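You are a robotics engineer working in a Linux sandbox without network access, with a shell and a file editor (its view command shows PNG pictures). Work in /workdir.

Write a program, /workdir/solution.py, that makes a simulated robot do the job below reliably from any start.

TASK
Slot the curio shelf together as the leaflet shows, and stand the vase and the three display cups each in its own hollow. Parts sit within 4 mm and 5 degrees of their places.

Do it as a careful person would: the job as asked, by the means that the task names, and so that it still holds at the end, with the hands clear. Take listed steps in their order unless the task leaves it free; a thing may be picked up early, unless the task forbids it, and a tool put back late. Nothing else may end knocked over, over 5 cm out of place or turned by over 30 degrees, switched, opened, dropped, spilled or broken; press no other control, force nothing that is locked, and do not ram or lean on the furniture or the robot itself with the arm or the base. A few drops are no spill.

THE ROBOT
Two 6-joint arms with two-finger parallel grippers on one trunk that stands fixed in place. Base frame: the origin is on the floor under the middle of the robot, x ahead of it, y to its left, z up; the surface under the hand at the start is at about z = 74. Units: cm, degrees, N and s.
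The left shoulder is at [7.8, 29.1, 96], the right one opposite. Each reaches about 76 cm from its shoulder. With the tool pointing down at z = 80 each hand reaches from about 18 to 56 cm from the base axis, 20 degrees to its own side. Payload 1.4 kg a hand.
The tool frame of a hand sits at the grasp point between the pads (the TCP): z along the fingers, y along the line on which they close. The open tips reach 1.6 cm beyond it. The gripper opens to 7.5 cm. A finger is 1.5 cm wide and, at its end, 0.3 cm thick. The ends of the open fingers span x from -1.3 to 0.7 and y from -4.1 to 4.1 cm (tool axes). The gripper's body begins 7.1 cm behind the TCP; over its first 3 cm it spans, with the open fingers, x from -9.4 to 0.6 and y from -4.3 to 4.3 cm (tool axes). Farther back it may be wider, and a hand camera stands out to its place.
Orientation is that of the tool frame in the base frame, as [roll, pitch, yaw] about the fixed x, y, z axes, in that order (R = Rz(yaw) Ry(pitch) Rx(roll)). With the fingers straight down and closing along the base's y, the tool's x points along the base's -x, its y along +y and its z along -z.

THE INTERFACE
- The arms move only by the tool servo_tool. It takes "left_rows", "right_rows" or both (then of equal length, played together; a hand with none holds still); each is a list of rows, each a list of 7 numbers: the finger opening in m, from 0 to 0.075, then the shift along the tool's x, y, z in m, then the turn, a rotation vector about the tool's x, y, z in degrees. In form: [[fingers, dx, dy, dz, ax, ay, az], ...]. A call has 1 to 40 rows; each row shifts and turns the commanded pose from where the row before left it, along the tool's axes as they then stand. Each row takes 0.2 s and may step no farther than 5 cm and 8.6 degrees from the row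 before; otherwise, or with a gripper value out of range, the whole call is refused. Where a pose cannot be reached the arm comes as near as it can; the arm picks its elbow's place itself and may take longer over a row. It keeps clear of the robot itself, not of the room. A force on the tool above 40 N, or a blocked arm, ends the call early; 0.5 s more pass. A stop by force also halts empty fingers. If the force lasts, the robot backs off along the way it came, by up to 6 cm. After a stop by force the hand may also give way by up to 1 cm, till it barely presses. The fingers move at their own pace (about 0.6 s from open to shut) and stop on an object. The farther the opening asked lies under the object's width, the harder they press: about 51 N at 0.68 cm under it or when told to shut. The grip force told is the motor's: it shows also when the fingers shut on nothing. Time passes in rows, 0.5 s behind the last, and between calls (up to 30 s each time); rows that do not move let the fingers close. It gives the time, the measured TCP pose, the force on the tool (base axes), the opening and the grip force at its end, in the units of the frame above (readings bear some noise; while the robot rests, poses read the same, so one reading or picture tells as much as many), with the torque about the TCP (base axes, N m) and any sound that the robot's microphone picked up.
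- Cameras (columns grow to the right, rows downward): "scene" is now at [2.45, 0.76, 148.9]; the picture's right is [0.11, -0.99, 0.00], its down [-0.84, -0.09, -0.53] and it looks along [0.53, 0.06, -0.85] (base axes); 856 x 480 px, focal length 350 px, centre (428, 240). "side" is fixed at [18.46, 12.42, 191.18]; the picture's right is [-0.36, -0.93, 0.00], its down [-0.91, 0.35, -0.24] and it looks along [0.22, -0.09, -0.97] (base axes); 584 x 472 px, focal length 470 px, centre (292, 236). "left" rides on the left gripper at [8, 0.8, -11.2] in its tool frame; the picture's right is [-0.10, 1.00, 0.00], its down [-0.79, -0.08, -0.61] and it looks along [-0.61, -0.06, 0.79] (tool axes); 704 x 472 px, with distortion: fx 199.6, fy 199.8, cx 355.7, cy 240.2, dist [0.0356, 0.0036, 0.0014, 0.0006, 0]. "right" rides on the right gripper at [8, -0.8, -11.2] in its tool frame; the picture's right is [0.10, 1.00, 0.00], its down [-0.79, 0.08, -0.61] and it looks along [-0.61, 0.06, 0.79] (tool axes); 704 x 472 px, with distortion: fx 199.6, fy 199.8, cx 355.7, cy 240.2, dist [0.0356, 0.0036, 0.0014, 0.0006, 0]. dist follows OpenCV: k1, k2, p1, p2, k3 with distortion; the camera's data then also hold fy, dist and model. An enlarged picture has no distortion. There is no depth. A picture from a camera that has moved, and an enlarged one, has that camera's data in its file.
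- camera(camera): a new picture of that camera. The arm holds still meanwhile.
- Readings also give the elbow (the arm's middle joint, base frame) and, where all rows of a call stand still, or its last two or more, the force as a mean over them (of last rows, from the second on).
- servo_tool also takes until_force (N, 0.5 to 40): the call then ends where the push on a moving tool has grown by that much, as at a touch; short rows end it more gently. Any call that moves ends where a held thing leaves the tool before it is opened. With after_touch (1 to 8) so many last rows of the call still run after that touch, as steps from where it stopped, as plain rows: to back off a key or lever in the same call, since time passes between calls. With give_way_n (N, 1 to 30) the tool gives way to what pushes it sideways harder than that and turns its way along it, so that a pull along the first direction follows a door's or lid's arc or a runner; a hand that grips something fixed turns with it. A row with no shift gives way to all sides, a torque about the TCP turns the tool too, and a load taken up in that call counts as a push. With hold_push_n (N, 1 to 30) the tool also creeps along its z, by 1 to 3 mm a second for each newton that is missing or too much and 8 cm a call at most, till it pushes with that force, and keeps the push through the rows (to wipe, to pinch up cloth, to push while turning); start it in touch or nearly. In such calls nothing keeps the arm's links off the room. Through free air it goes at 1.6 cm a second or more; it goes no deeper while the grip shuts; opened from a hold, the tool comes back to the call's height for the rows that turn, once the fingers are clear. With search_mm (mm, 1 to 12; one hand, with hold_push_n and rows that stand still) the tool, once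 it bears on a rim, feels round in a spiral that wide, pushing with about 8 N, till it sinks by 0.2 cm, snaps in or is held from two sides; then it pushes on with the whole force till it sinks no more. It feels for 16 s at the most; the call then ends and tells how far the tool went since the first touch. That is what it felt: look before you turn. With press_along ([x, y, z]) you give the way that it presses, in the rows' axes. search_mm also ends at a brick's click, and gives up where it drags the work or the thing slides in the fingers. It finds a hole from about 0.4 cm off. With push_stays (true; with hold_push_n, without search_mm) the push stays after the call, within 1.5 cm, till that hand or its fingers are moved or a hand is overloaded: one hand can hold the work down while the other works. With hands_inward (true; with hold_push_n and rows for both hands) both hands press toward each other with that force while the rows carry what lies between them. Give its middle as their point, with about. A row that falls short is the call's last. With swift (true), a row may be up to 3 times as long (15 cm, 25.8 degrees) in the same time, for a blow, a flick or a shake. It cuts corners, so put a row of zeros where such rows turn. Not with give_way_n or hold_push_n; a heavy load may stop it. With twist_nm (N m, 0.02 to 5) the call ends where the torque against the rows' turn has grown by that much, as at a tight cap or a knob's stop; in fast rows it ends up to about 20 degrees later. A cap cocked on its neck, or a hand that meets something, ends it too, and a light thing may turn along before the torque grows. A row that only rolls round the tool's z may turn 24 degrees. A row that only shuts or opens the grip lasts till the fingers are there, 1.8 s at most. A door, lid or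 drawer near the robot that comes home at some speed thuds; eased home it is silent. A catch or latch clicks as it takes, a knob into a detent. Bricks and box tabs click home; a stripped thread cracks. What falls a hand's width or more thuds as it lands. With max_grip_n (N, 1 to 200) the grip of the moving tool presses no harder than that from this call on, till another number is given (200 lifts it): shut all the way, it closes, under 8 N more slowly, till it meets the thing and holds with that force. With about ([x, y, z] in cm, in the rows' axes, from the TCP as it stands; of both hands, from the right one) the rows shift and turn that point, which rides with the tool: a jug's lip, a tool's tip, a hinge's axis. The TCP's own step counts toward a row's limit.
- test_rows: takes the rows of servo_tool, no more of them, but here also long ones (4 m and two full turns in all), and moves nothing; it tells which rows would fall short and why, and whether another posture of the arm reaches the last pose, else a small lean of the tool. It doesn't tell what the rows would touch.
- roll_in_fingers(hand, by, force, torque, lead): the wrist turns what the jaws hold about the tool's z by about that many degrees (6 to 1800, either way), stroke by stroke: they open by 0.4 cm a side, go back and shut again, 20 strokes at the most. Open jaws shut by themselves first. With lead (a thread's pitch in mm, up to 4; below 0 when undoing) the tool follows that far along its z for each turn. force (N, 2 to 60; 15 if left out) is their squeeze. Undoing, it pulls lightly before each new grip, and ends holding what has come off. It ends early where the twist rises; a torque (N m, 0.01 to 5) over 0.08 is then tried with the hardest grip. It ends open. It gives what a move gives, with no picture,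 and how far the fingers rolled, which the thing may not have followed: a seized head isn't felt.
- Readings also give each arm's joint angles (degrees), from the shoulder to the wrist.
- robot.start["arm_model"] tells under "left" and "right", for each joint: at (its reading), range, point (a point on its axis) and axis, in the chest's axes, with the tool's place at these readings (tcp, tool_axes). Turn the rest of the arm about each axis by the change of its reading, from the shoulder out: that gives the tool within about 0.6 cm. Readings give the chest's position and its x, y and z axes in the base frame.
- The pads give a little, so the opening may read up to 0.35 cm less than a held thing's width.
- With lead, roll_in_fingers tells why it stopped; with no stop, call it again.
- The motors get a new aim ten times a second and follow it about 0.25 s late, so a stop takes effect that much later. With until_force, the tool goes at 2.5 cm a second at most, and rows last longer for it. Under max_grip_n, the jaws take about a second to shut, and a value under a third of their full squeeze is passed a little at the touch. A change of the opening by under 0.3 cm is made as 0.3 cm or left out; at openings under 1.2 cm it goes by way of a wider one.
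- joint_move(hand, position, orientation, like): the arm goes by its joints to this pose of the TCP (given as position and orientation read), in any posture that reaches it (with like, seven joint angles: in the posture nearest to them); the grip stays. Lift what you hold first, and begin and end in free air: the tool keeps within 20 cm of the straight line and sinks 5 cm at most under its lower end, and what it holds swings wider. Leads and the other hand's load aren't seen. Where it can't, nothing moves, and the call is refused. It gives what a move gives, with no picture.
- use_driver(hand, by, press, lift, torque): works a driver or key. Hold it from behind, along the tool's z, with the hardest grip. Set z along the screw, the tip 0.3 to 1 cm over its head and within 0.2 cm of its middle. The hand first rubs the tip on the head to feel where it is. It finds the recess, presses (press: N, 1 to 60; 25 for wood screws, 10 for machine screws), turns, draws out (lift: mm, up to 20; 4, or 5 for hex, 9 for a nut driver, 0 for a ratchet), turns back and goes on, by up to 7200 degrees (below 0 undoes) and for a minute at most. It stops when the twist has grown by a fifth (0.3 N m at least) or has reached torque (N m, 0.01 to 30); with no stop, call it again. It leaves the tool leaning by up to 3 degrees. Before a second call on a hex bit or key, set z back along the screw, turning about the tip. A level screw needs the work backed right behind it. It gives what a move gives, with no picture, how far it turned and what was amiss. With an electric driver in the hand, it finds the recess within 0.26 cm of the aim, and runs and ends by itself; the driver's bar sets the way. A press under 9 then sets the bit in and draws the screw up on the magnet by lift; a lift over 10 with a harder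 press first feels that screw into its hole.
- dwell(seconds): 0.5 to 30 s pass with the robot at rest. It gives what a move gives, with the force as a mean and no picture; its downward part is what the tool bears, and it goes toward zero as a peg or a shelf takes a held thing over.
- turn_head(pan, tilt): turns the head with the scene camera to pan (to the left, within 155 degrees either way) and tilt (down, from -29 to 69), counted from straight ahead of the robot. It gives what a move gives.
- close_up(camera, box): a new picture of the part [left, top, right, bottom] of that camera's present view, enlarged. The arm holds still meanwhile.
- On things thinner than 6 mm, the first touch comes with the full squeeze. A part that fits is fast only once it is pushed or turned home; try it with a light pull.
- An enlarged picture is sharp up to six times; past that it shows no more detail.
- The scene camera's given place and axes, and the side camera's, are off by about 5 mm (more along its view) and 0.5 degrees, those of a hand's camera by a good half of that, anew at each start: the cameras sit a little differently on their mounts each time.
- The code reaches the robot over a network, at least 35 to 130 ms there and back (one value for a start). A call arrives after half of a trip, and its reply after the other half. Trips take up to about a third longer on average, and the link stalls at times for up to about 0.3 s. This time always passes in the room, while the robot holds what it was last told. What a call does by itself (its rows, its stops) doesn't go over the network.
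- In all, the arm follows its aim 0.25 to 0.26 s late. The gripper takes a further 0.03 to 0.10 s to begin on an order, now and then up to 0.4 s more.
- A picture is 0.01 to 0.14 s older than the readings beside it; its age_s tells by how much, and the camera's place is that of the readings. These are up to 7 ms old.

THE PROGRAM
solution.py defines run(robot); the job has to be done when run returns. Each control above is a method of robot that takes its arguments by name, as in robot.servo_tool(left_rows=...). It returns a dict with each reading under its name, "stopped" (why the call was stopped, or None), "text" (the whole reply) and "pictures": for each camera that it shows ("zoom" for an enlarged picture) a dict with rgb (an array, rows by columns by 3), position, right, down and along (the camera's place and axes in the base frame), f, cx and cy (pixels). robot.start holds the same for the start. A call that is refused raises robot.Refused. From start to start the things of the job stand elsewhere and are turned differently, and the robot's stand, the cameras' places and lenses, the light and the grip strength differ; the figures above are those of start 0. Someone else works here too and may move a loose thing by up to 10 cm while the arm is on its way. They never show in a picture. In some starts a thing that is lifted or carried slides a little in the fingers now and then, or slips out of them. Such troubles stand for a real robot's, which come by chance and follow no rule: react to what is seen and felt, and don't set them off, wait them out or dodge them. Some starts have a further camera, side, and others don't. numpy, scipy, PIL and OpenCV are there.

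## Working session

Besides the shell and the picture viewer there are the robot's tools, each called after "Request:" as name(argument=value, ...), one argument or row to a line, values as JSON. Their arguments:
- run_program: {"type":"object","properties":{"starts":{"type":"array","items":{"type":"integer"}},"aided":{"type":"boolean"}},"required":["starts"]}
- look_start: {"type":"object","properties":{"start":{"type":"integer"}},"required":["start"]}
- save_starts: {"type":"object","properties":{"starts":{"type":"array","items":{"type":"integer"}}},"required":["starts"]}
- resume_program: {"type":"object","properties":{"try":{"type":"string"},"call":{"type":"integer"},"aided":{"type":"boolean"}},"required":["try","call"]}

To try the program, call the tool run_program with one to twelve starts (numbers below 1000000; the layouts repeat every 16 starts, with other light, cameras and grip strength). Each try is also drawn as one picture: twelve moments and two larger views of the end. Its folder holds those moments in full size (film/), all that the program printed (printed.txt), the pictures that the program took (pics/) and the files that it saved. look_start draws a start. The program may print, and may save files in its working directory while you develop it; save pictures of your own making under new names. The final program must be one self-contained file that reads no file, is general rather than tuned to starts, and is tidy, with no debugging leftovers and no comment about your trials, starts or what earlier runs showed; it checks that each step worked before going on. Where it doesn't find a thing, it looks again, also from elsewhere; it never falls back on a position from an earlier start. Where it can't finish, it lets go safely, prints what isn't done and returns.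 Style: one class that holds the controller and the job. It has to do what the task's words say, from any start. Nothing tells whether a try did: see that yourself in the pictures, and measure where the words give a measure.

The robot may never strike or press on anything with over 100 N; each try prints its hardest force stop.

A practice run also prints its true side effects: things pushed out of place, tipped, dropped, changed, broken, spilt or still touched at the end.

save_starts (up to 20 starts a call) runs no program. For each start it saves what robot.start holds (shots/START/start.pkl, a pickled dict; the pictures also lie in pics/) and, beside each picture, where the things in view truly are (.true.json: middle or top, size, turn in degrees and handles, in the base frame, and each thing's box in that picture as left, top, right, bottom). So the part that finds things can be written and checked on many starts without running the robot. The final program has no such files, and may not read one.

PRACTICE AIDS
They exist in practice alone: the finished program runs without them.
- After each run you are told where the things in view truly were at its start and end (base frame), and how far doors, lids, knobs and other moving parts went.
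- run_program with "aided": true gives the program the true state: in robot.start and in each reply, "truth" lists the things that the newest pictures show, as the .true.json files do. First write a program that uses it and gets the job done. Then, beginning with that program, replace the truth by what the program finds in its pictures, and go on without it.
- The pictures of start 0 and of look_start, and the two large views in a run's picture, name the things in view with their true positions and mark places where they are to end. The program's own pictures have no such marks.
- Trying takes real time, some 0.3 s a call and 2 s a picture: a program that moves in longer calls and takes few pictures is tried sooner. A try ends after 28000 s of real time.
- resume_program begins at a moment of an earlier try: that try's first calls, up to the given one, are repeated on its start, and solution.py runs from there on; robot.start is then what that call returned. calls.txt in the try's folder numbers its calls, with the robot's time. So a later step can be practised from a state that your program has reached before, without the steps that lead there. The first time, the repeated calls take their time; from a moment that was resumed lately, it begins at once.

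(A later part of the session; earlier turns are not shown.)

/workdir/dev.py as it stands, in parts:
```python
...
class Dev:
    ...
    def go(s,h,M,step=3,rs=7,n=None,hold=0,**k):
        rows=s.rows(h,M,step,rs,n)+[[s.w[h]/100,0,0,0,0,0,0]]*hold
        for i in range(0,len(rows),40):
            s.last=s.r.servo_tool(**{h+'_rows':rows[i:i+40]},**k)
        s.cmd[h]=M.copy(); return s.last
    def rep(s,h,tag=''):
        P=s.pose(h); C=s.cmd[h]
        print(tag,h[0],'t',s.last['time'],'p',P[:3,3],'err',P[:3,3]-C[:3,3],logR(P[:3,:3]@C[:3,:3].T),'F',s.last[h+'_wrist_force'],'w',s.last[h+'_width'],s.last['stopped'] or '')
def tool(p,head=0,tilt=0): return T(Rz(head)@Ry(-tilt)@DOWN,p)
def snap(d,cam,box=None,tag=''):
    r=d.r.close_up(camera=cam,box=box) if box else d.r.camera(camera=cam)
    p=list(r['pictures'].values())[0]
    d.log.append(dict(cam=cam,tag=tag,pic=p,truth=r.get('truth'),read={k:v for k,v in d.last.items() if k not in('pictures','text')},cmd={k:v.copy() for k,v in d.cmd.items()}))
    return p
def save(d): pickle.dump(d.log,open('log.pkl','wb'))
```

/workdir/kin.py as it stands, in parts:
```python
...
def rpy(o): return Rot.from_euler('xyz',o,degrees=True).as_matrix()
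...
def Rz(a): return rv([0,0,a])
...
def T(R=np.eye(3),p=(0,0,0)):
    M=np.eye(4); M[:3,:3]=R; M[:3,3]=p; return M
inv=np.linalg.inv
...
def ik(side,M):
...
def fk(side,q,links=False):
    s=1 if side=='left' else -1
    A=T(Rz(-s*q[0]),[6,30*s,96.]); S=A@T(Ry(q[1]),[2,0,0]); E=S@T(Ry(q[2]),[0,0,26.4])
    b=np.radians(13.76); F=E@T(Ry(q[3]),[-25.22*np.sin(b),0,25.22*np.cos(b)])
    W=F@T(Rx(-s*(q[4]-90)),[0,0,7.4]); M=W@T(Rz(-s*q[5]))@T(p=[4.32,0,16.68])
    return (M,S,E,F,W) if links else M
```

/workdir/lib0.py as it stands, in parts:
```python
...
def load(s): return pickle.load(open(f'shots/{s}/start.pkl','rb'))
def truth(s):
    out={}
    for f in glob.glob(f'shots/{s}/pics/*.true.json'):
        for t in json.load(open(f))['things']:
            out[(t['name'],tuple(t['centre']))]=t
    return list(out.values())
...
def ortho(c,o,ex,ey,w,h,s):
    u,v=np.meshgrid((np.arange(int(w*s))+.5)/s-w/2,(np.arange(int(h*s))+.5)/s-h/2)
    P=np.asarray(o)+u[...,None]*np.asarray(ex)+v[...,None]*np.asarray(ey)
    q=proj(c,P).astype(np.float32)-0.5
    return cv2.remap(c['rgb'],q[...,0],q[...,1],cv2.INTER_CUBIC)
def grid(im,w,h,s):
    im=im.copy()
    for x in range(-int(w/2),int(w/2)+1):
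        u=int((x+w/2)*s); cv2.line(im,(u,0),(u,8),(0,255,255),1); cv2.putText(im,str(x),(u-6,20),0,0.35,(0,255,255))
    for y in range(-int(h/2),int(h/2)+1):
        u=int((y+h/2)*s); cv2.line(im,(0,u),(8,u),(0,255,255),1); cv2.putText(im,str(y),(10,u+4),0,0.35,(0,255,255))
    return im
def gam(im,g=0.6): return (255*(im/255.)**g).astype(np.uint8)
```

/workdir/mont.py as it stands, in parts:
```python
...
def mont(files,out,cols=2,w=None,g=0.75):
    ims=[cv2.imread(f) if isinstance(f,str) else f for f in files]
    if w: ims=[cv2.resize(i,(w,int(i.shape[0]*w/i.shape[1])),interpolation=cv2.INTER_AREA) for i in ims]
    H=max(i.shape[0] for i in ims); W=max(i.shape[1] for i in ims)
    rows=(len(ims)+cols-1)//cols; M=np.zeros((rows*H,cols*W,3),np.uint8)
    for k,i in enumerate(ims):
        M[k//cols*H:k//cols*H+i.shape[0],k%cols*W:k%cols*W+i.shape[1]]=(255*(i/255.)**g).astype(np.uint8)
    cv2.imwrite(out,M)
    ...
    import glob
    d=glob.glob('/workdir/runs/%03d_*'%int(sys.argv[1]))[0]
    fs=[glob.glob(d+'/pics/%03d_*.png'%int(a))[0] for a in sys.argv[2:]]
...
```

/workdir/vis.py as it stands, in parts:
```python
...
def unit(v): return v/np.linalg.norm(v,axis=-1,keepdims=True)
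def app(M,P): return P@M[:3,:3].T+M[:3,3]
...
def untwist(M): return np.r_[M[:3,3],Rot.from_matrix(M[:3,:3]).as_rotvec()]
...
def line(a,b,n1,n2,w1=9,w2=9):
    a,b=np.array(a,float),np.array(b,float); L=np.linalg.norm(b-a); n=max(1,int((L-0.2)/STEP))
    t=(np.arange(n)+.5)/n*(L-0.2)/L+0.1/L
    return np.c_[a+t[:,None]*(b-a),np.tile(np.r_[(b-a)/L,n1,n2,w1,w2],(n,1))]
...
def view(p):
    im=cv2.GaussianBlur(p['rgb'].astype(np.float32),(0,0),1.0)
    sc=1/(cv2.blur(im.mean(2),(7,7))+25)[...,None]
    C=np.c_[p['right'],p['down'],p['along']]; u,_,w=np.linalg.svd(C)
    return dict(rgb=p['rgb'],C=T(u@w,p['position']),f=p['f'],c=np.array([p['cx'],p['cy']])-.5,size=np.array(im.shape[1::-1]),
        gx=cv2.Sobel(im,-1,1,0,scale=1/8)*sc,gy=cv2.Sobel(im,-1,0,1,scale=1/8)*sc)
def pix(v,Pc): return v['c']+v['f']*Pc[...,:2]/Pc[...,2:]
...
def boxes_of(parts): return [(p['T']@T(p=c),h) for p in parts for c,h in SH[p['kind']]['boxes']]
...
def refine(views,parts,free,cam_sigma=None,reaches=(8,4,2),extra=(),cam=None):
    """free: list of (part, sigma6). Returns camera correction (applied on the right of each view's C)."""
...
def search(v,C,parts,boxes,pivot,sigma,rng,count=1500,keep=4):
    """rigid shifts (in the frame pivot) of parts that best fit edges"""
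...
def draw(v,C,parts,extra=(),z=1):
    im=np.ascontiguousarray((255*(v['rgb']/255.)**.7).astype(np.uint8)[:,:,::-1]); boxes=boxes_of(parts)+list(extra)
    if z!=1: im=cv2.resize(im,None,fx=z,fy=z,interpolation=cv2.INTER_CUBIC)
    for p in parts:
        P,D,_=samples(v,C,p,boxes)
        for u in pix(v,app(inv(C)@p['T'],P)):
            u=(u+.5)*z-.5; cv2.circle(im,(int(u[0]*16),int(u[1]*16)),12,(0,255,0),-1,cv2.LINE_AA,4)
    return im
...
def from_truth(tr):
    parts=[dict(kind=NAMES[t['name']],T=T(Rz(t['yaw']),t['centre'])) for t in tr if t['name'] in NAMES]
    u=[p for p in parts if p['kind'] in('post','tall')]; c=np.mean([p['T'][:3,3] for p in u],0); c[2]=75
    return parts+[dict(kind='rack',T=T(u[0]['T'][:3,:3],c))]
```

```bash
cd /workdir
cat > solution.py <<'E'
import sys; sys.path.insert(0,'/workdir')
from dev import *
def zoom_at(d,cam,p,size,tag=''):
    c=d.r.camera(camera=cam)['pictures'][cam]; v=np.array(p)-c['position']; z=v@c['along']
    u=c['cx']+c['f']*(v@c['right'])/z; w=c['cy']+c['f']*(v@c['down'])/z; r=size/z*c['f']/2; H,W=c['rgb'].shape[:2]
    snap(d,cam,[float(k) for k in(u-r*W/H,w-r,u+r*W/H,w+r)],tag)
def run(robot):
    d=Dev(robot)
    park={'left':tool([30,50,102],36,20),'right':tool([30,-50,102],-36,20)}
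    for h in park: d.go(h,park[h],hold=2)
    r=robot.turn_head(pan=5,tilt=58)
    snap(d,'scene')
    for b in ([240,120,490,260],[400,140,650,280],[280,200,530,340]): snap(d,'scene',b)
    h='right'
    for roll in (0,-60,30,90):
        M=tool([42,5,98],70,85)@T(Rz(roll)); print(ik(h,M)); d.go(h,M,hold=2); d.rep(h)
        zoom_at(d,'scene',(M@[-2,0,-12,1])[:3],30,'g'); snap(d,h,[0,0,704,472],'g')
    d.w[h]=1.2; d.go(h,M,n=1,hold=5); zoom_at(d,'scene',(M@[-2,0,-12,1])[:3],30,'g'); snap(d,h,[0,0,704,472],'g')
    d.w[h]=7.5; d.go(h,tool([40,-12,97],6,45),hold=2); d.go(h,tool([44,-14,87],6,50),hold=2); d.rep(h)
    snap(d,h,[0,0,704,472],'u'); zoom_at(d,h,[42.1,-12.1,82.5],5,'u')
    d.go(h,tool([40,-12,97],6,45),hold=2); d.go(h,park[h])
    h='left'
    for p,a,t,o,s in (([46,42,88],25,50,[48.1,48.1,79],14),([50,28,84],0,45,[49.8,28.2,75.5],8),([42,-4,96],-80,40,None,0),([42,-6,86],-80,40,[42.1,-12.1,81],7)):
        M=tool(p,a,t); print(ik(h,M)); d.go(h,M,hold=2); d.rep(h)
        if o: snap(d,h,[0,0,704,472],'c'); zoom_at(d,h,o,s,'c')
    save(d)
E
```

```text
(no output)
```

Request:
run_program(
  starts=[13],
  aided=true,
)

```text
start 13: the program ran to its end; ended at 46 s after 47 calls; force stops 0; side effects: none; picture: runs/006_start13/film.png
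truly, at the start (base frame, cm): shelf plinth middle [59.8, 11.2, 75.3], turned -91.0 degrees; short upright middle [42.1, -12.1, 79.0], turned -84.0 degrees; short upright middle [42.7, -18.1, 79.0], turned -84.0 degrees; short upright middle [43.4, -24.0, 79.0], turned -84.0 degrees; short upright middle [51.6, -11.1, 79.0], turned -84.0 degrees; short upright middle [52.3, -17.1, 79.0], turned -84.0 degrees; tall upright middle [52.9, -23.0, 82.6], turned -84.0 degrees; medium shelf board middle [35.8, 25.6, 74.6], turned -94.0 degrees; display cup middle [49.8, 28.2, 75.5], turned -87.0 degrees; long shelf board middle [47.1, 11.4, 74.6], turned -94.0 degrees; display cup middle [63.9, 47.4, 75.5], turned 11.0 degrees; short shelf board middle [37.3, 6.6, 74.6], turned -100.0 degrees; display cup middle [62.9, 36.6, 75.5], turned -169.0 degrees; bud vase middle [48.1, 48.1, 78.8], turned -41.0 degrees; notched bearer middle [51.5, -47.2, 75.0], turned 0.0 degrees; notched bearer middle [51.5, -51.5, 75.0], turned 0.0 degrees
truly, at the end (base frame, cm): shelf plinth middle [59.8, 11.2, 75.3], turned -91.0 degrees; short upright middle [42.1, -12.1, 79.0], turned -84.0 degrees; short upright middle [42.7, -18.1, 79.0], turned -84.0 degrees; short upright middle [43.4, -24.0, 79.0], turned -84.0 degrees; short upright middle [51.6, -11.1, 79.0], turned -84.0 degrees; short upright middle [52.3, -17.1, 79.0], turned -84.0 degrees; tall upright middle [52.9, -23.0, 82.6], turned -84.0 degrees; medium shelf board middle [35.8, 25.6, 74.6], turned -94.0 degrees; display cup middle [49.8, 28.2, 75.5], turned -87.0 degrees; long shelf board middle [47.1, 11.4, 74.6], turned -94.0 degrees; display cup middle [63.9, 47.4, 75.5], turned 11.0 degrees; short shelf board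 middle [37.3, 6.6, 74.6], turned -100.0 degrees; display cup middle [62.9, 36.6, 75.5], turned -169.0 degrees; bud vase middle [48.1, 48.1, 78.8], turned -41.0 degrees; slotted block middle [47.5, -17.6, 75.0], turned -84.0 degrees; notched bearer middle [51.5, -47.2, 75.0], turned 0.0 degrees
(array([ 32.96,  17.53, 127.43, -48.7 ,  53.12,  -3.76]), np.float64(23.362413726400224))
 r t 10.9 p [41.84  4.37 97.73] err [-0.16 -0.63 -0.27] [-0.31  1.58 -1.16] F [-5.1, -4.1, 1.8] w 7.51 
(array([ 37.8 ,  17.34, 134.73, -56.17,  57.94, -63.14]), np.float64(26.169375024296457))
 r t 14.1 p [42.2   4.99 98.66] err [ 0.2  -0.01  0.66] [ 0.46  0.49 -0.05] F [1.9, 0.3, 3.0] w 7.51 
(array([ 30.28,  20.67, 124.5 , -48.69,  50.46,  25.86]), np.float64(22.269861208428697))
 r t 18.0 p [41.61  4.97 98.31] err [-0.39 -0.03  0.31] [ 0.13 -1.13 -0.06] F [-5.4, -2.2, 1.2] w 7.51 
(array([ 27.52,  28.64, 123.47, -55.35,  47.72,  85.44]), np.float64(21.890955532380723))
 r t 21.1 p [41.65  5.12 98.08] err [-0.35  0.12  0.08] [-0.55 -0.33  0.1 ] F [-4.0, -1.3, 2.5] w 7.51 
 r t 29.3 p [ 44.16 -13.75  87.66] err [0.16 0.25 0.66] [ 0.54 -0.25 -0.49] F [-0.6, 2.0, 2.3] w 7.47 
(array([-14.1 ,   9.09, 131.82, -10.4 ,  98.33,   7.05]), np.float64(25.038008253772272))
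 l t 37.4 p [46.1  42.03 88.63] err [0.1  0.03 0.63] [ 0.04 -0.09 -0.7 ] F [0.0, 0.1, 3.7] w 7.51 
(array([  3.25,  20.31, 124.83, -10.09,  92.29,   2.3 ]), np.float64(22.39082086972134))
 l t 39.9 p [49.54 28.22 84.15] err [-0.46  0.22  0.15] [-0.14 -0.1   0.96] F [-5.8, -0.1, 0.7] w 7.51 
(array([ 37.57,  28.78,  77.92,  41.53,  64.3 , -35.  ]), np.float64(7.876987885491886))
 l t 43.6 p [41.99 -3.65 96.21] err [-0.01  0.35  0.21] [-0.06 -0.79  1.14] F [-6.7, 4.6, -2.4] w 7.51 
(array([ 39.58,  36.42,  89.35,  21.66,  65.37, -33.12]), np.float64(10.822121388146563))
 l t 45.4 p [42.12 -5.93 86.91] err [0.12 0.07 0.91] [-0.49 -0.7  -0.18] F [0.1, 0.2, 2.7] w 7.51
```

```bash
cd /workdir; cat > t3.py <<'E'
from vis import *; import pickle,sys,time; from mont import mont
from lib0 import ortho,grid,gam
np.set_printoptions(precision=2,suppress=True,linewidth=170)
rng=np.random.default_rng(0); D=np.radians(1)
L=pickle.load(open('runs/006_start13/log.pkl','rb'))
parts=from_truth(L[0]['truth'])
vs=[view(l['pic']) for l in L[1:4]]
S=search(vs[2],vs[2]['C'],parts,boxes_of(parts),T(p=[45,0,75]),np.array([1,1,1,.01,.01,.01]),rng)
cam=inv(vs[2]['C'])@inv(S[0][0])@vs[2]['C']
scam,cov=refine(vs,parts,[(p,np.array([.04,.04,1e-3,1e-4,1e-4,.3*D])) for p in parts],np.array([1,1,1,.02,.02,.02]),cam=cam,reaches=(8,4,2,2))
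def aspic(v,C): return dict(rgb=v['rgb'],position=C[:3,3],right=C[:3,0],down=C[:3,1],along=C[:3,2],f=v['f'],cx=v['c'][0]+.5,cy=v['c'][1]+.5)
def hand(l):
    h=l['cam']; v=view(l['pic']); H=T(rpy(l['read'][h+'_orientation']),l['read'][h+'_position'])
    H0=fk(h,ik(h,H)[0]+([-1.15,1.9,-1.8,3.1,0.8,-2.7] if h=='right' else [-3.3,3.1,-3.6,5,-2.5,-.3])); C=H0@inv(H)@v['C']
    S=search(v,C,parts,boxes_of(parts),H0,np.array([.4,.4,.4,1*D,1*D,1*D]),rng)
    cam=inv(v['C'])@inv(S[0][0])@C
    cam,cov=refine([v],parts,[(p,np.full(6,1e-4)) for p in parts],np.array([1,1,1,.05,.05,.05]),cam=cam,reaches=(6,3,2,2))
    Ht=v['C']@cam@inv(v['C'])@H; hit=sum(p['hit'] for p in parts); print(hit,ik(h,Ht)[0]-ik(h,H)[0])
    return Ht,cam,v
if __name__=='__main__':
  G=[l for l in L if l['tag']=='g']; ims=[]
  for a,b in zip(G[::2],G[1::2]):
    Ht,cam,v=hand(b); sv=view(a['pic']); C=sv['C']@scam; e=app(inv(Ht),C[:3,3]); print('eye',unit(e))
    if abs(e[1])>abs(e[0]): o=app(Ht,np.array([0,0,-10.])); ims.append(grid(gam(ortho(aspic(sv,C),o,Ht[:3,2],Ht[:3,0],28,22,28),.5),28,22,28)[:,:,::-1])
    else: o=app(Ht,np.array([0,0,-10.])); ims.append(grid(gam(ortho(aspic(sv,C),o,Ht[:3,2],Ht[:3,1],28,22,28),.5),28,22,28)[:,:,::-1])
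  ims.append(gam(v['rgb'],.5)[:,:,::-1])
  mont(ims,'v/a.png',g=1)
E
python3 t3.py
```

```text
[26. 26.] [-0.69  1.71 -1.69  3.62  0.66 -2.12]
eye [-0.72  0.57 -0.4 ]
[409. 434.] [-1.35  2.77 -2.93  3.54 -0.52 -2.04]
eye [-0.86 -0.34 -0.38]
[101. 113.] [-0.87  3.46 -2.9   2.72 -1.04 -2.22]
eye [-0.38  0.85 -0.36]
[598. 728.] [ 0.04  1.96 -2.78  4.45  0.55 -1.98]
eye [ 0.55  0.74 -0.39]
[595. 729.] [-0.01  1.96 -2.8   4.47  0.46 -1.93]
eye [ 0.55  0.74 -0.39]
```

View /workdir/v/a.png

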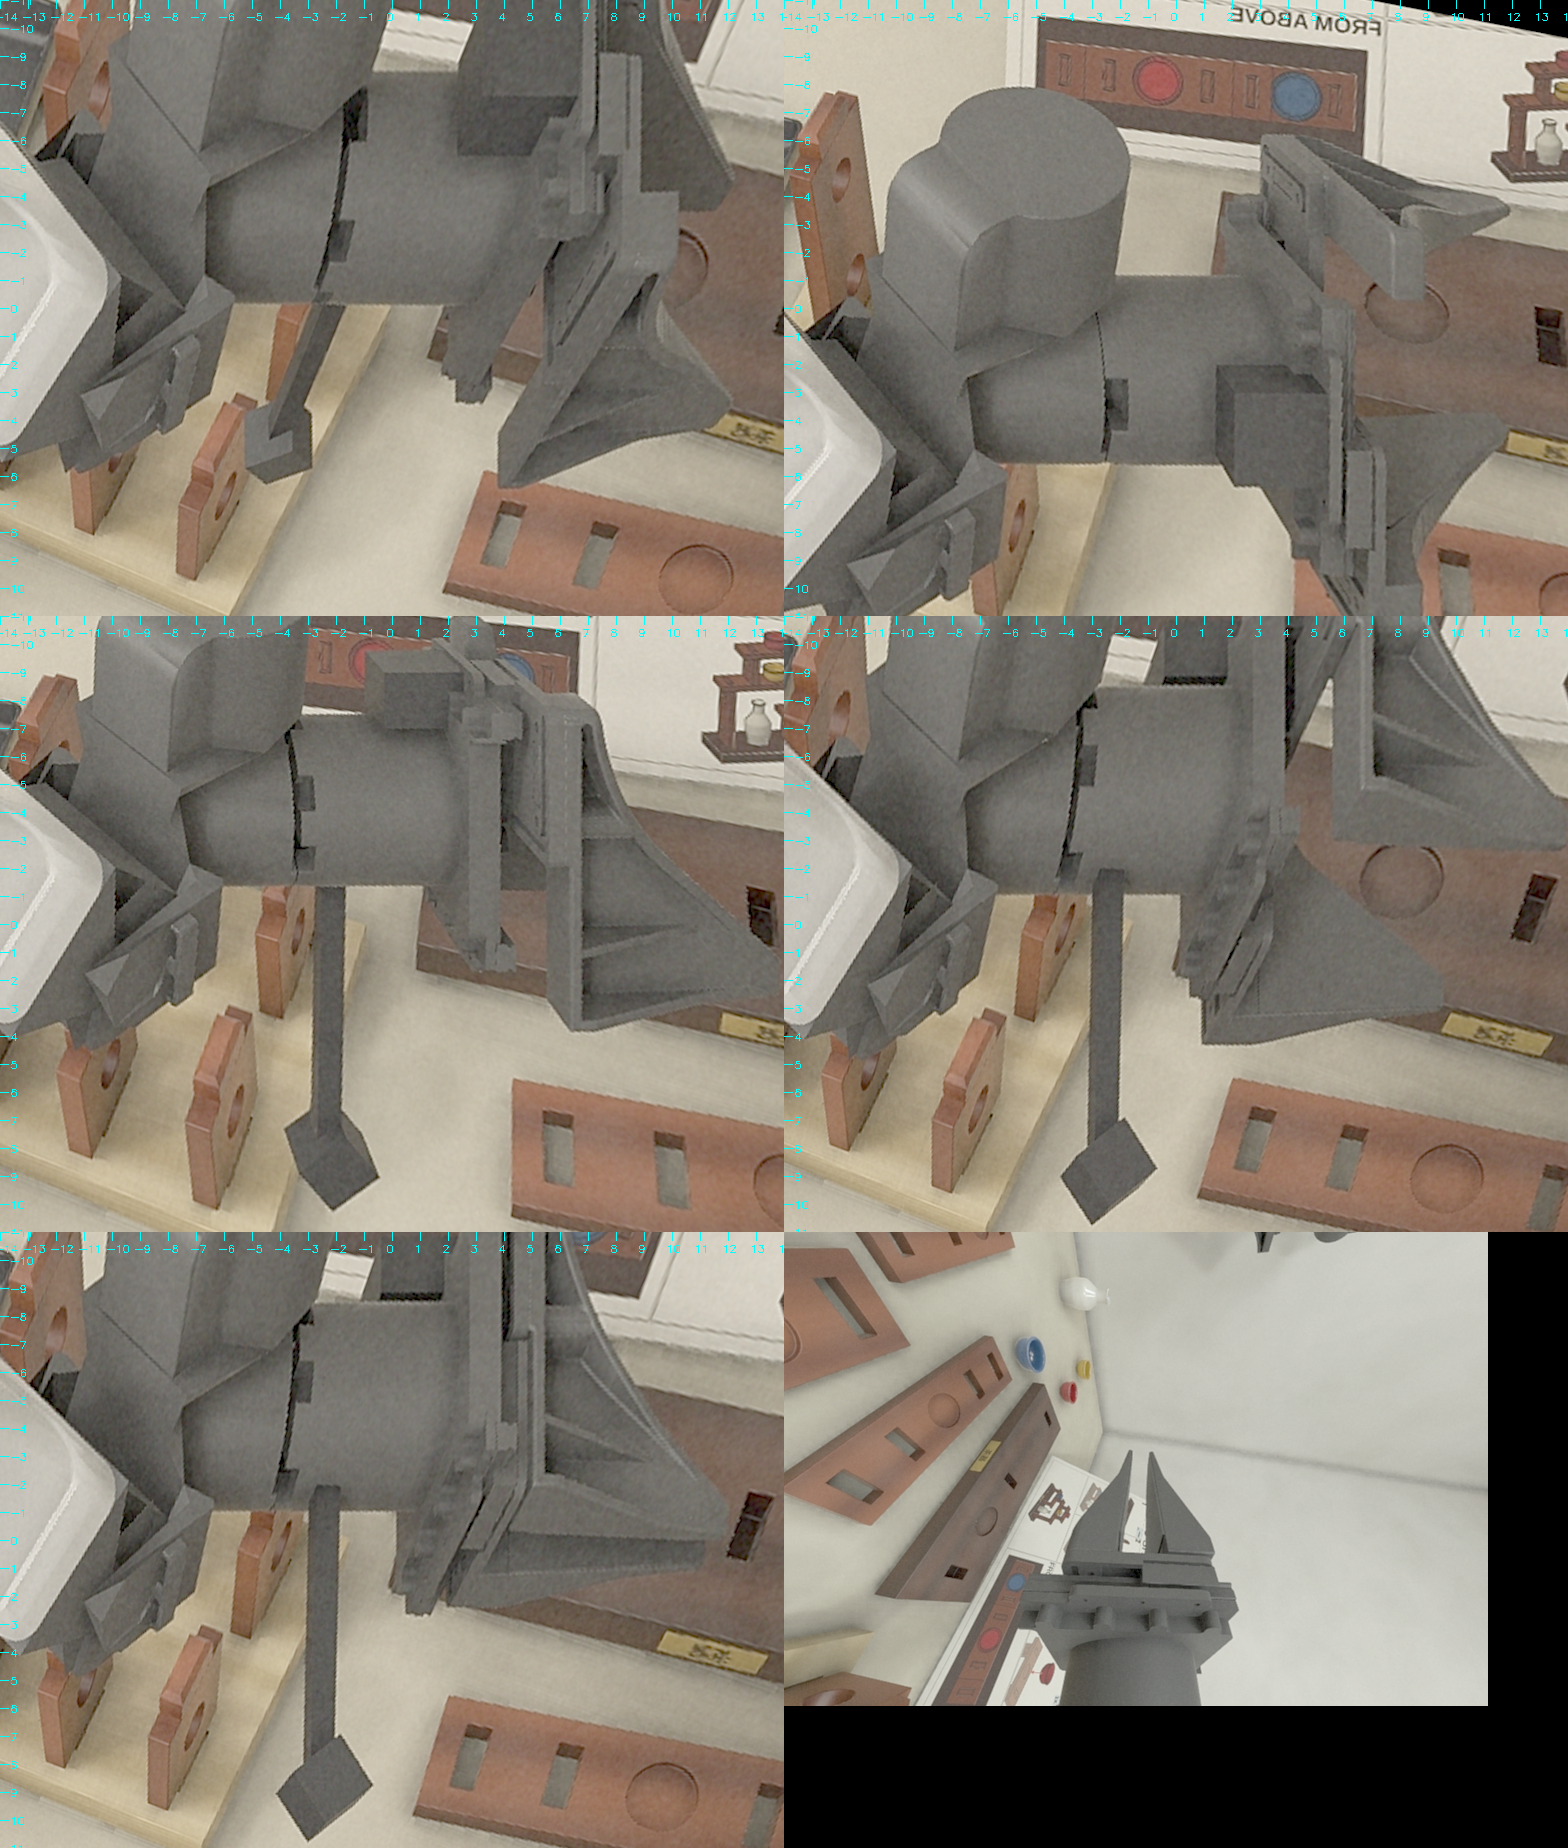

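```bash
cd /workdir; cat > t4.py <<'E'
from t3 import *
G=[l for l in L if l['tag'] in 'uc' and l['tag']]; ims=[]
R=[]
for a,b in zip(G[::2],G[1::2]):
    Ht,cam,v=hand(a); z=view(b['pic']); R.append((z,z['C']@cam))
u=parts[1]['T']
for (z,C),o,ex,w,h,s in ((R[1],[48.1,48.1,79],None,12,12,50),(R[2],[49.8,28.2,75.5],None,7.5,7.5,80),(R[3],app(u,np.array([-.6,0,2.4])),u[:3,1],7.5,7.5,80)):
    o=np.array(o); d=o-C[:3,3]; print('elev',np.degrees(np.arctan2(-d[2],np.hypot(*d[:2]))),np.linalg.norm(d))
    if ex is None: ex=unit(np.cross(d,Z))
    ims.append(grid(gam(ortho(aspic(z,C),o,ex,-Z,w,h,s),.6),w,h,s)[:,:,::-1])
ims.append(draw(R[0][0],R[0][1],parts)); ims.append(draw(R[3][0],R[3][1],parts))
mont(ims,'v/a.png',g=1,cols=3)
E
python3 t4.py
```

```text
[ 851. 1074.] [-0.42  2.59 -1.85  2.05  0.35 -1.97]
[117. 162.] [-2.63  3.43 -5.51  7.32 -4.58  0.62]
[483. 573.] [-2.2   3.18 -4.69  5.93 -3.19  1.2 ]
[404. 516.] [-2.89  3.42 -5.61  7.73 -2.76 -0.13]
elev 32.01793418388922 20.94219754292598
elev 38.895356005504404 17.35194653645864
elev 22.943791079169923 22.191448400741923
```

View /workdir/v/a.png

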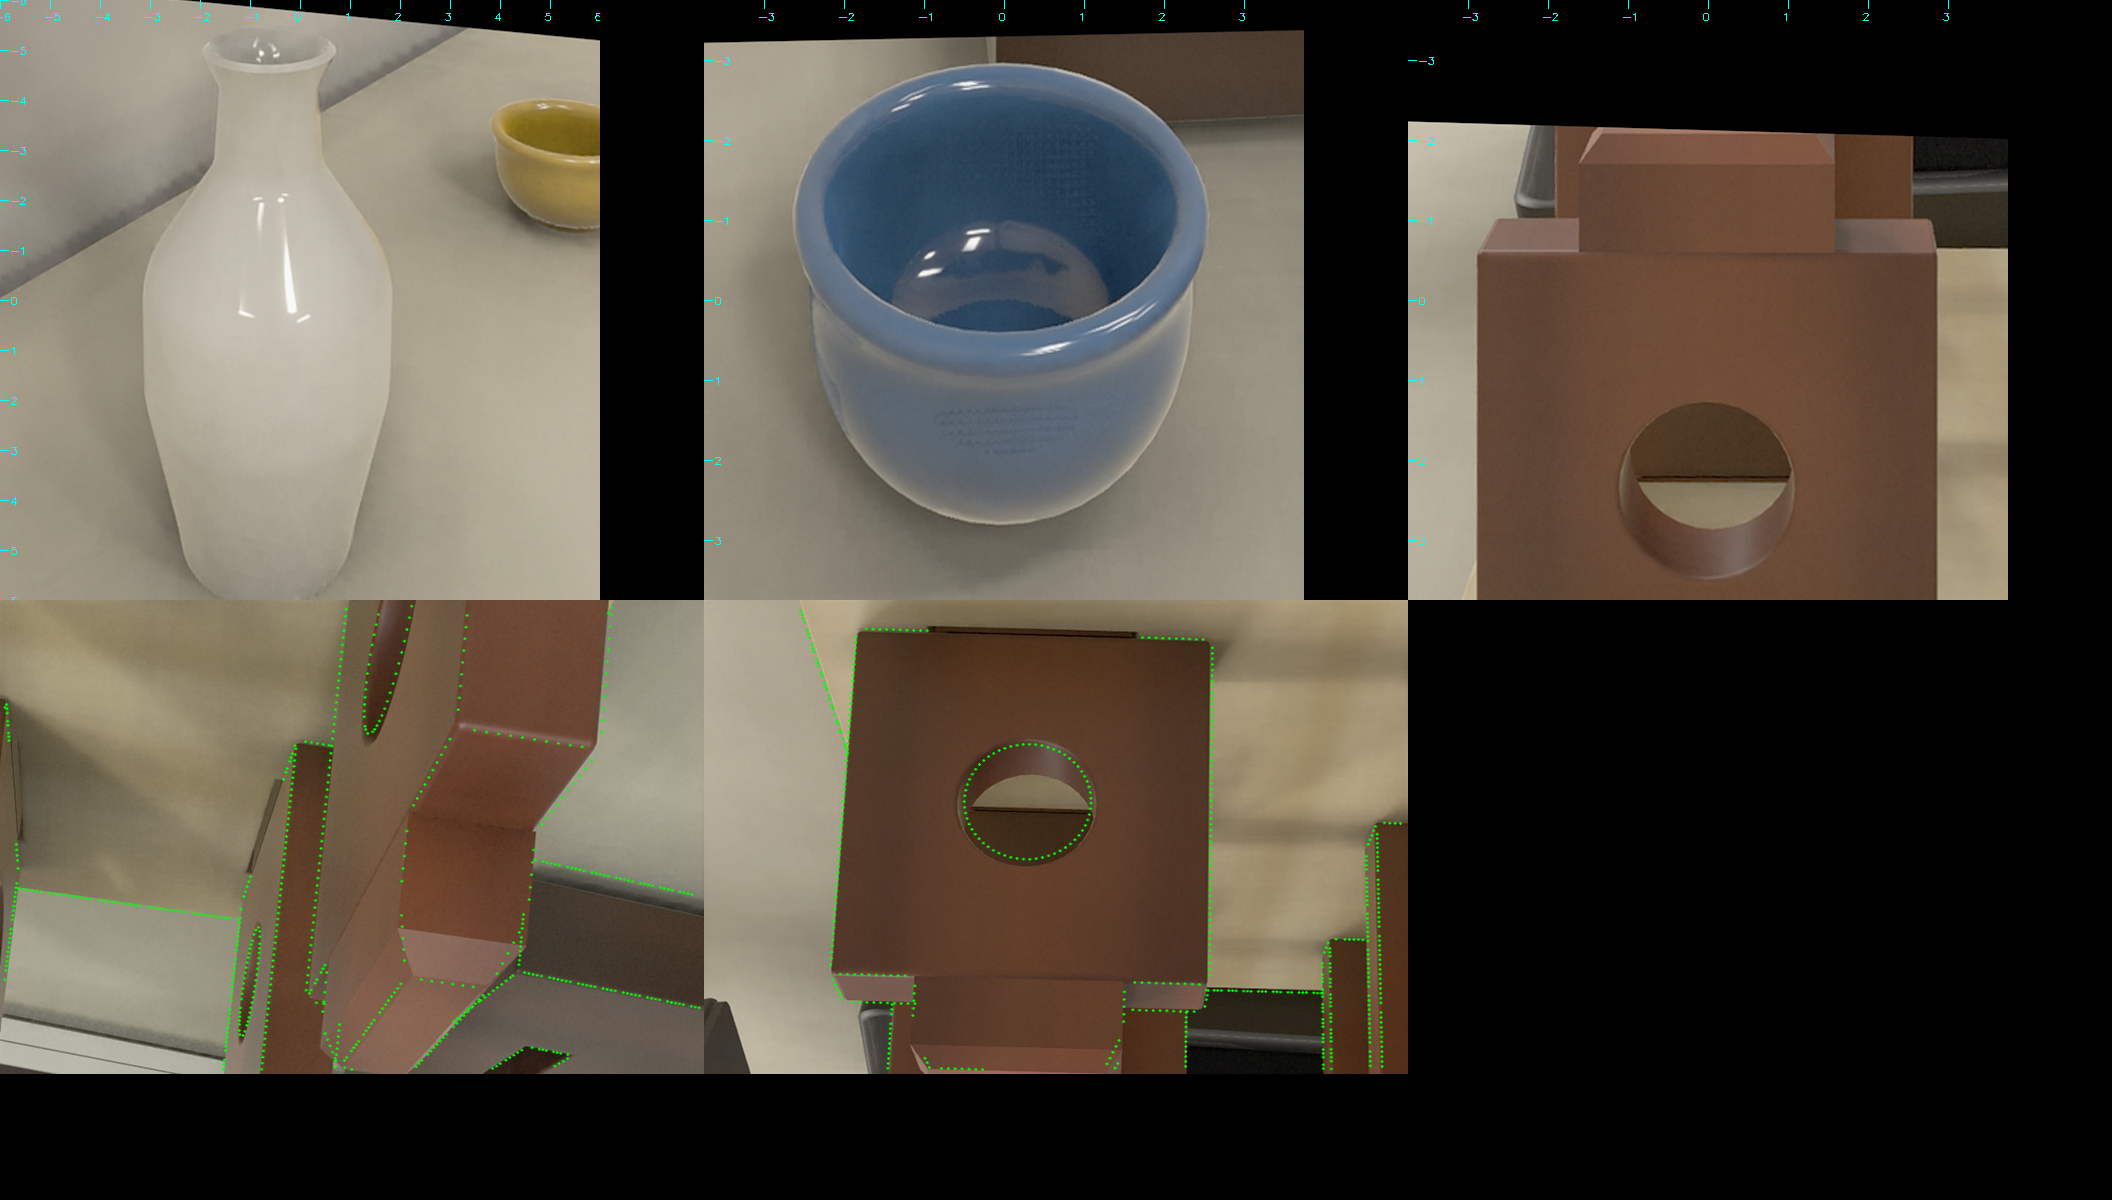

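```bash
cd /workdir
python3 -c "
from lib0 import *; from mont import mont
ims=[]
for s in range(16):
    d=load(s); c=d['pictures']['scene']
    im=gam(ortho(c,[52,8,74],[0,-1,0],[-1,0,0],124,84,3.5),.7)[:,:,::-1].copy()
    f=lambda x,y:(int((70-y)*3.5),int((94-x)*3.5))
    for x in range(20,91,10): cv2.line(im,f(x,70),f(x,66),(0,0,255)); cv2.putText(im,str(x),f(x,66),0,.3,(0,0,255))
    for y in range(-40,61,20): cv2.line(im,f(10,y),f(14,y),(0,0,255)); cv2.putText(im,str(y),f(14,y),0,.3,(0,0,255))
    for t in truth(s): cv2.circle(im,f(*t['centre'][:2]),2,(0,255,0),-1)
    cv2.putText(im,str(s),(400,20),0,.6,(255,0,0),2); ims.append(im)
mont(ims,'v/a.png',cols=4,g=1)
"
```

```text
(no output)
```

View /workdir/v/a.png

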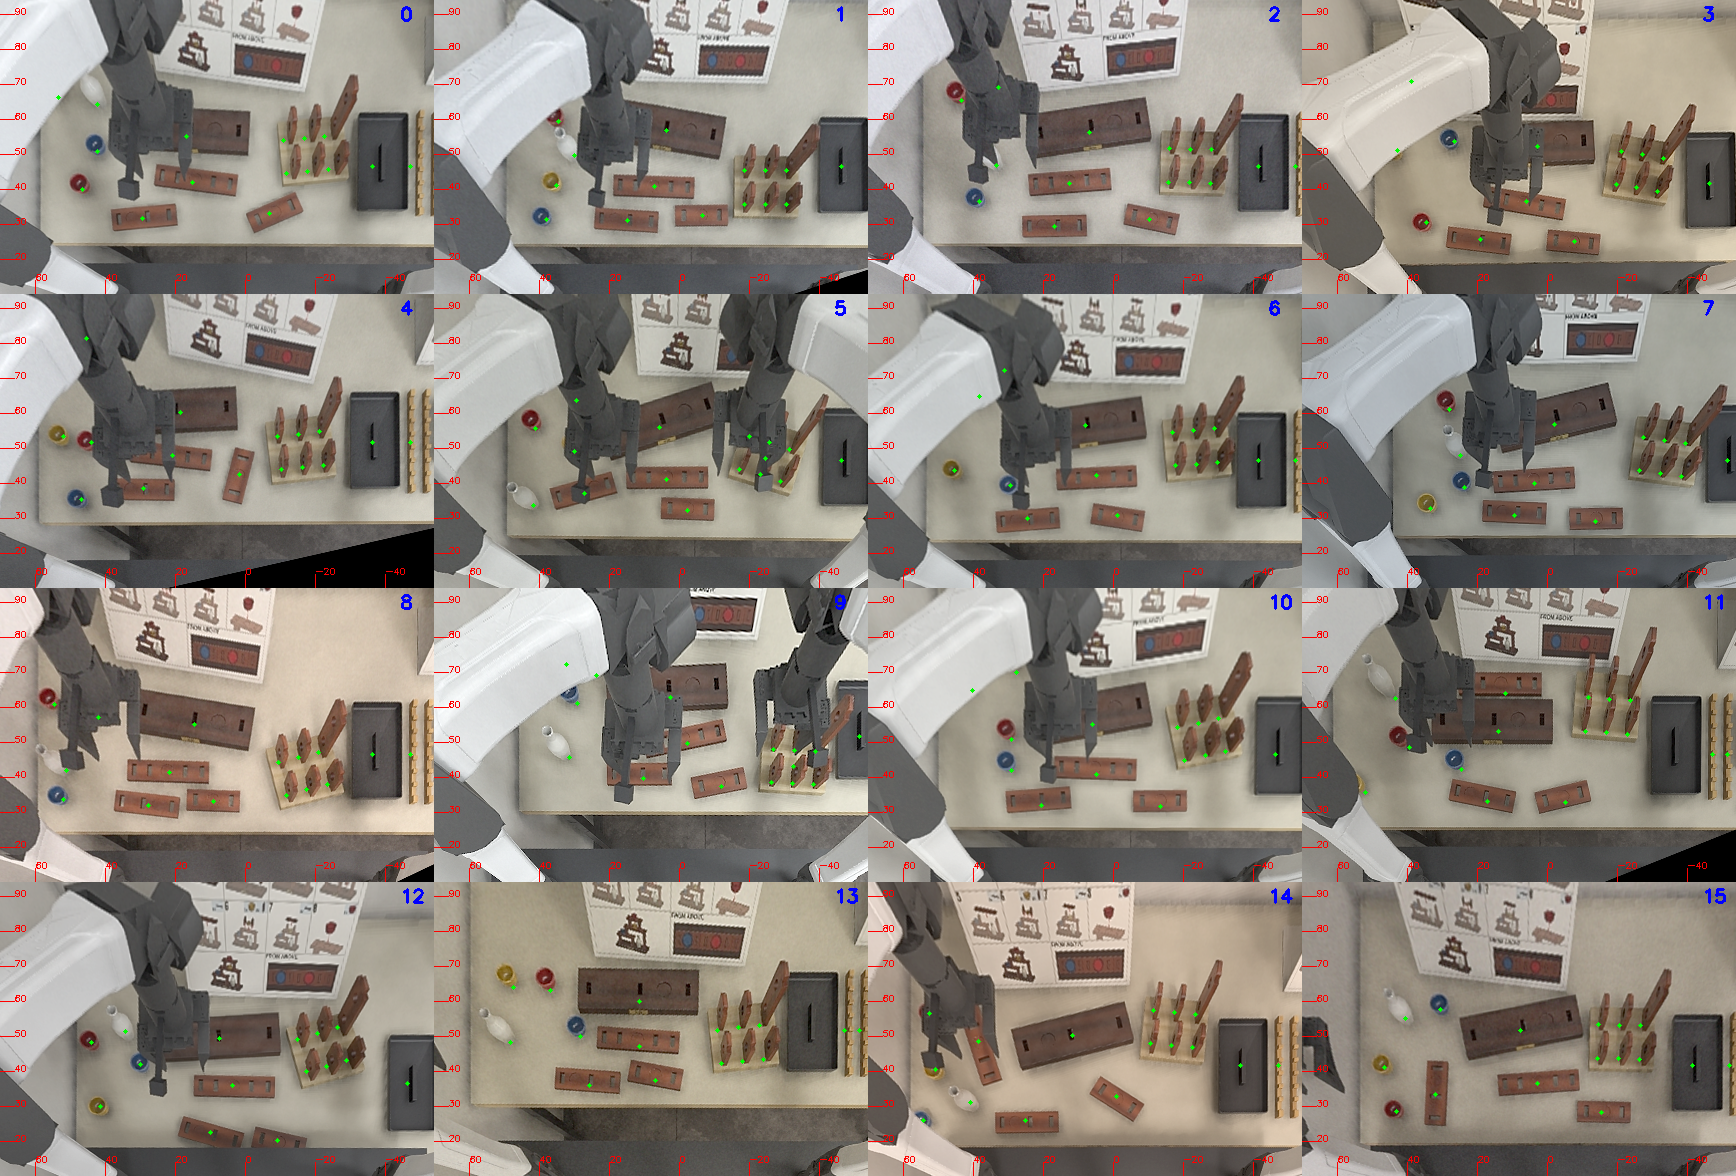

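```bash
cd /workdir; cat > t5.py <<'E'
from vis import *; import pickle; from lib0 import load; from mont import mont
np.set_printoptions(precision=2,suppress=True,linewidth=170)
def undist(p):
    K=np.array([[p['f'],0,p['cx']-.5],[0,p['fy'],p['cy']-.5],[0,0,1]]); K2=K.copy(); K2[1,1]=p['f']
    return dict(p,rgb=cv2.undistort(p['rgb'],K,np.array(p['dist']),None,K2))
ims=[]
for s,h in((4,'left'),(7,'left'),(12,'left'),(3,'right'),(9,'right'),(13,'left')):
    d=load(s); p=undist(d['pictures'][h]); v=view(p); H=T(rpy(d[h+'_orientation']),d[h+'_position']); M=inv(v['C'])@H
    print(p['f'],inv(M)[:3,3],inv(M)[:3,2])
    im=cv2.resize((255*(p['rgb']/255.)**.6).astype(np.uint8)[:,:,::-1],None,fx=2,fy=2,interpolation=cv2.INTER_CUBIC)
    for sg in(-1,1):
        for P in ([(1.2,0,-5.6),(.7,0,1.6),(.7,.3,1.6),(1.2,2.4,-5.6)],[(.7,0,1.6),(-.9,0,1.6),(-4.6,0,-2.3),(-9,0,-5.3)]):
            P=(np.array(P)+[0,3.75,0])*[1,sg,1]; u=(pix(v,app(M,P))+.5)*2
            cv2.polylines(im,[u.astype(np.int32)],False,(0,255,0))
    ims.append(im[380:780,350:1050])
mont(ims,'v/a.png',g=1)
# error model
for r in('0','13'):
  cal=pickle.load(open('runs/004_start%s/cal.pkl'%r,'rb'))
  for side in('right','left'):
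    C=[c for c in cal if c[0]==side]
    def model(x,q):
        tau=np.array([(fk(side,q+e*.01)@[-4,0,-12,1]-fk(side,q)@[-4,0,-12,1])[2]/np.radians(.01) for e in np.eye(6)])
        return T(p=x[12:15])@fk(side,q+x[:6]+x[6:12]*tau)@T(p=x[15:18])
    from scipy.optimize import least_squares
    pri=np.r_[[3]*6,[.05]*6,[.2]*3,[.3]*3]
    def res(x): return np.concatenate([untwist(inv(model(x,ik(side,H)[0]))@Ht)*[10,10,10,300,300,300] for _,H,Ht,_ in C]+[x/pri])
    o=least_squares(res,np.zeros(18)); print(r,side,o.x,'rms mm/0.2deg',o.fun[:-18].reshape(-1,6).std(0))
E
python3 t5.py
```

```text
199.6 [  8.1    0.9  -11.23] [-0.61 -0.06  0.79]
199.6 [  8.05   0.87 -11.23] [-0.61 -0.06  0.79]
199.6 [  8.02   0.67 -11.2 ] [-0.61 -0.06  0.79]
199.6 [  8.1   -0.8  -11.17] [-0.61  0.06  0.79]
199.6 [  8.15  -0.81 -11.15] [-0.61  0.06  0.79]
199.6 [  8.09   0.9  -11.2 ] [-0.61 -0.06  0.79]
0 right [ 0.04  0.24 -0.2   1.68  1.54  0.98  0.   -0.   -0.   -0.03 -0.03  0.    0.34 -0.04  0.01  0.12  0.24  0.49] rms mm/0.2deg [0.75 1.27 0.4  0.96 0.49 0.83]
0 left [ 0.75  0.75 -0.48  0.51  2.08 -0.99 -0.    0.02 -0.01 -0.07 -0.09 -0.    0.04 -0.09  0.13 -0.11 -0.07 -0.02] rms mm/0.2deg [0.57 0.86 0.47 1.35 0.57 1.24]
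13 right [-0.32  1.39 -1.97  3.12  1.12 -1.94  0.   -0.   -0.02 -0.04 -0.02 -0.    0.68 -0.01  0.13  0.36 -0.11  0.17] rms mm/0.2deg [0.75 1.36 0.82 0.82 0.71 0.86]
13 left [-0.72  1.34 -2.12  3.97 -1.91  2.09  0.   -0.01 -0.02 -0.03  0.01  0.    1.1   0.83  0.08 -0.12  0.28  0.08] rms mm/0.2deg [0.92 0.85 0.53 0.65 0.69 1.03]
```

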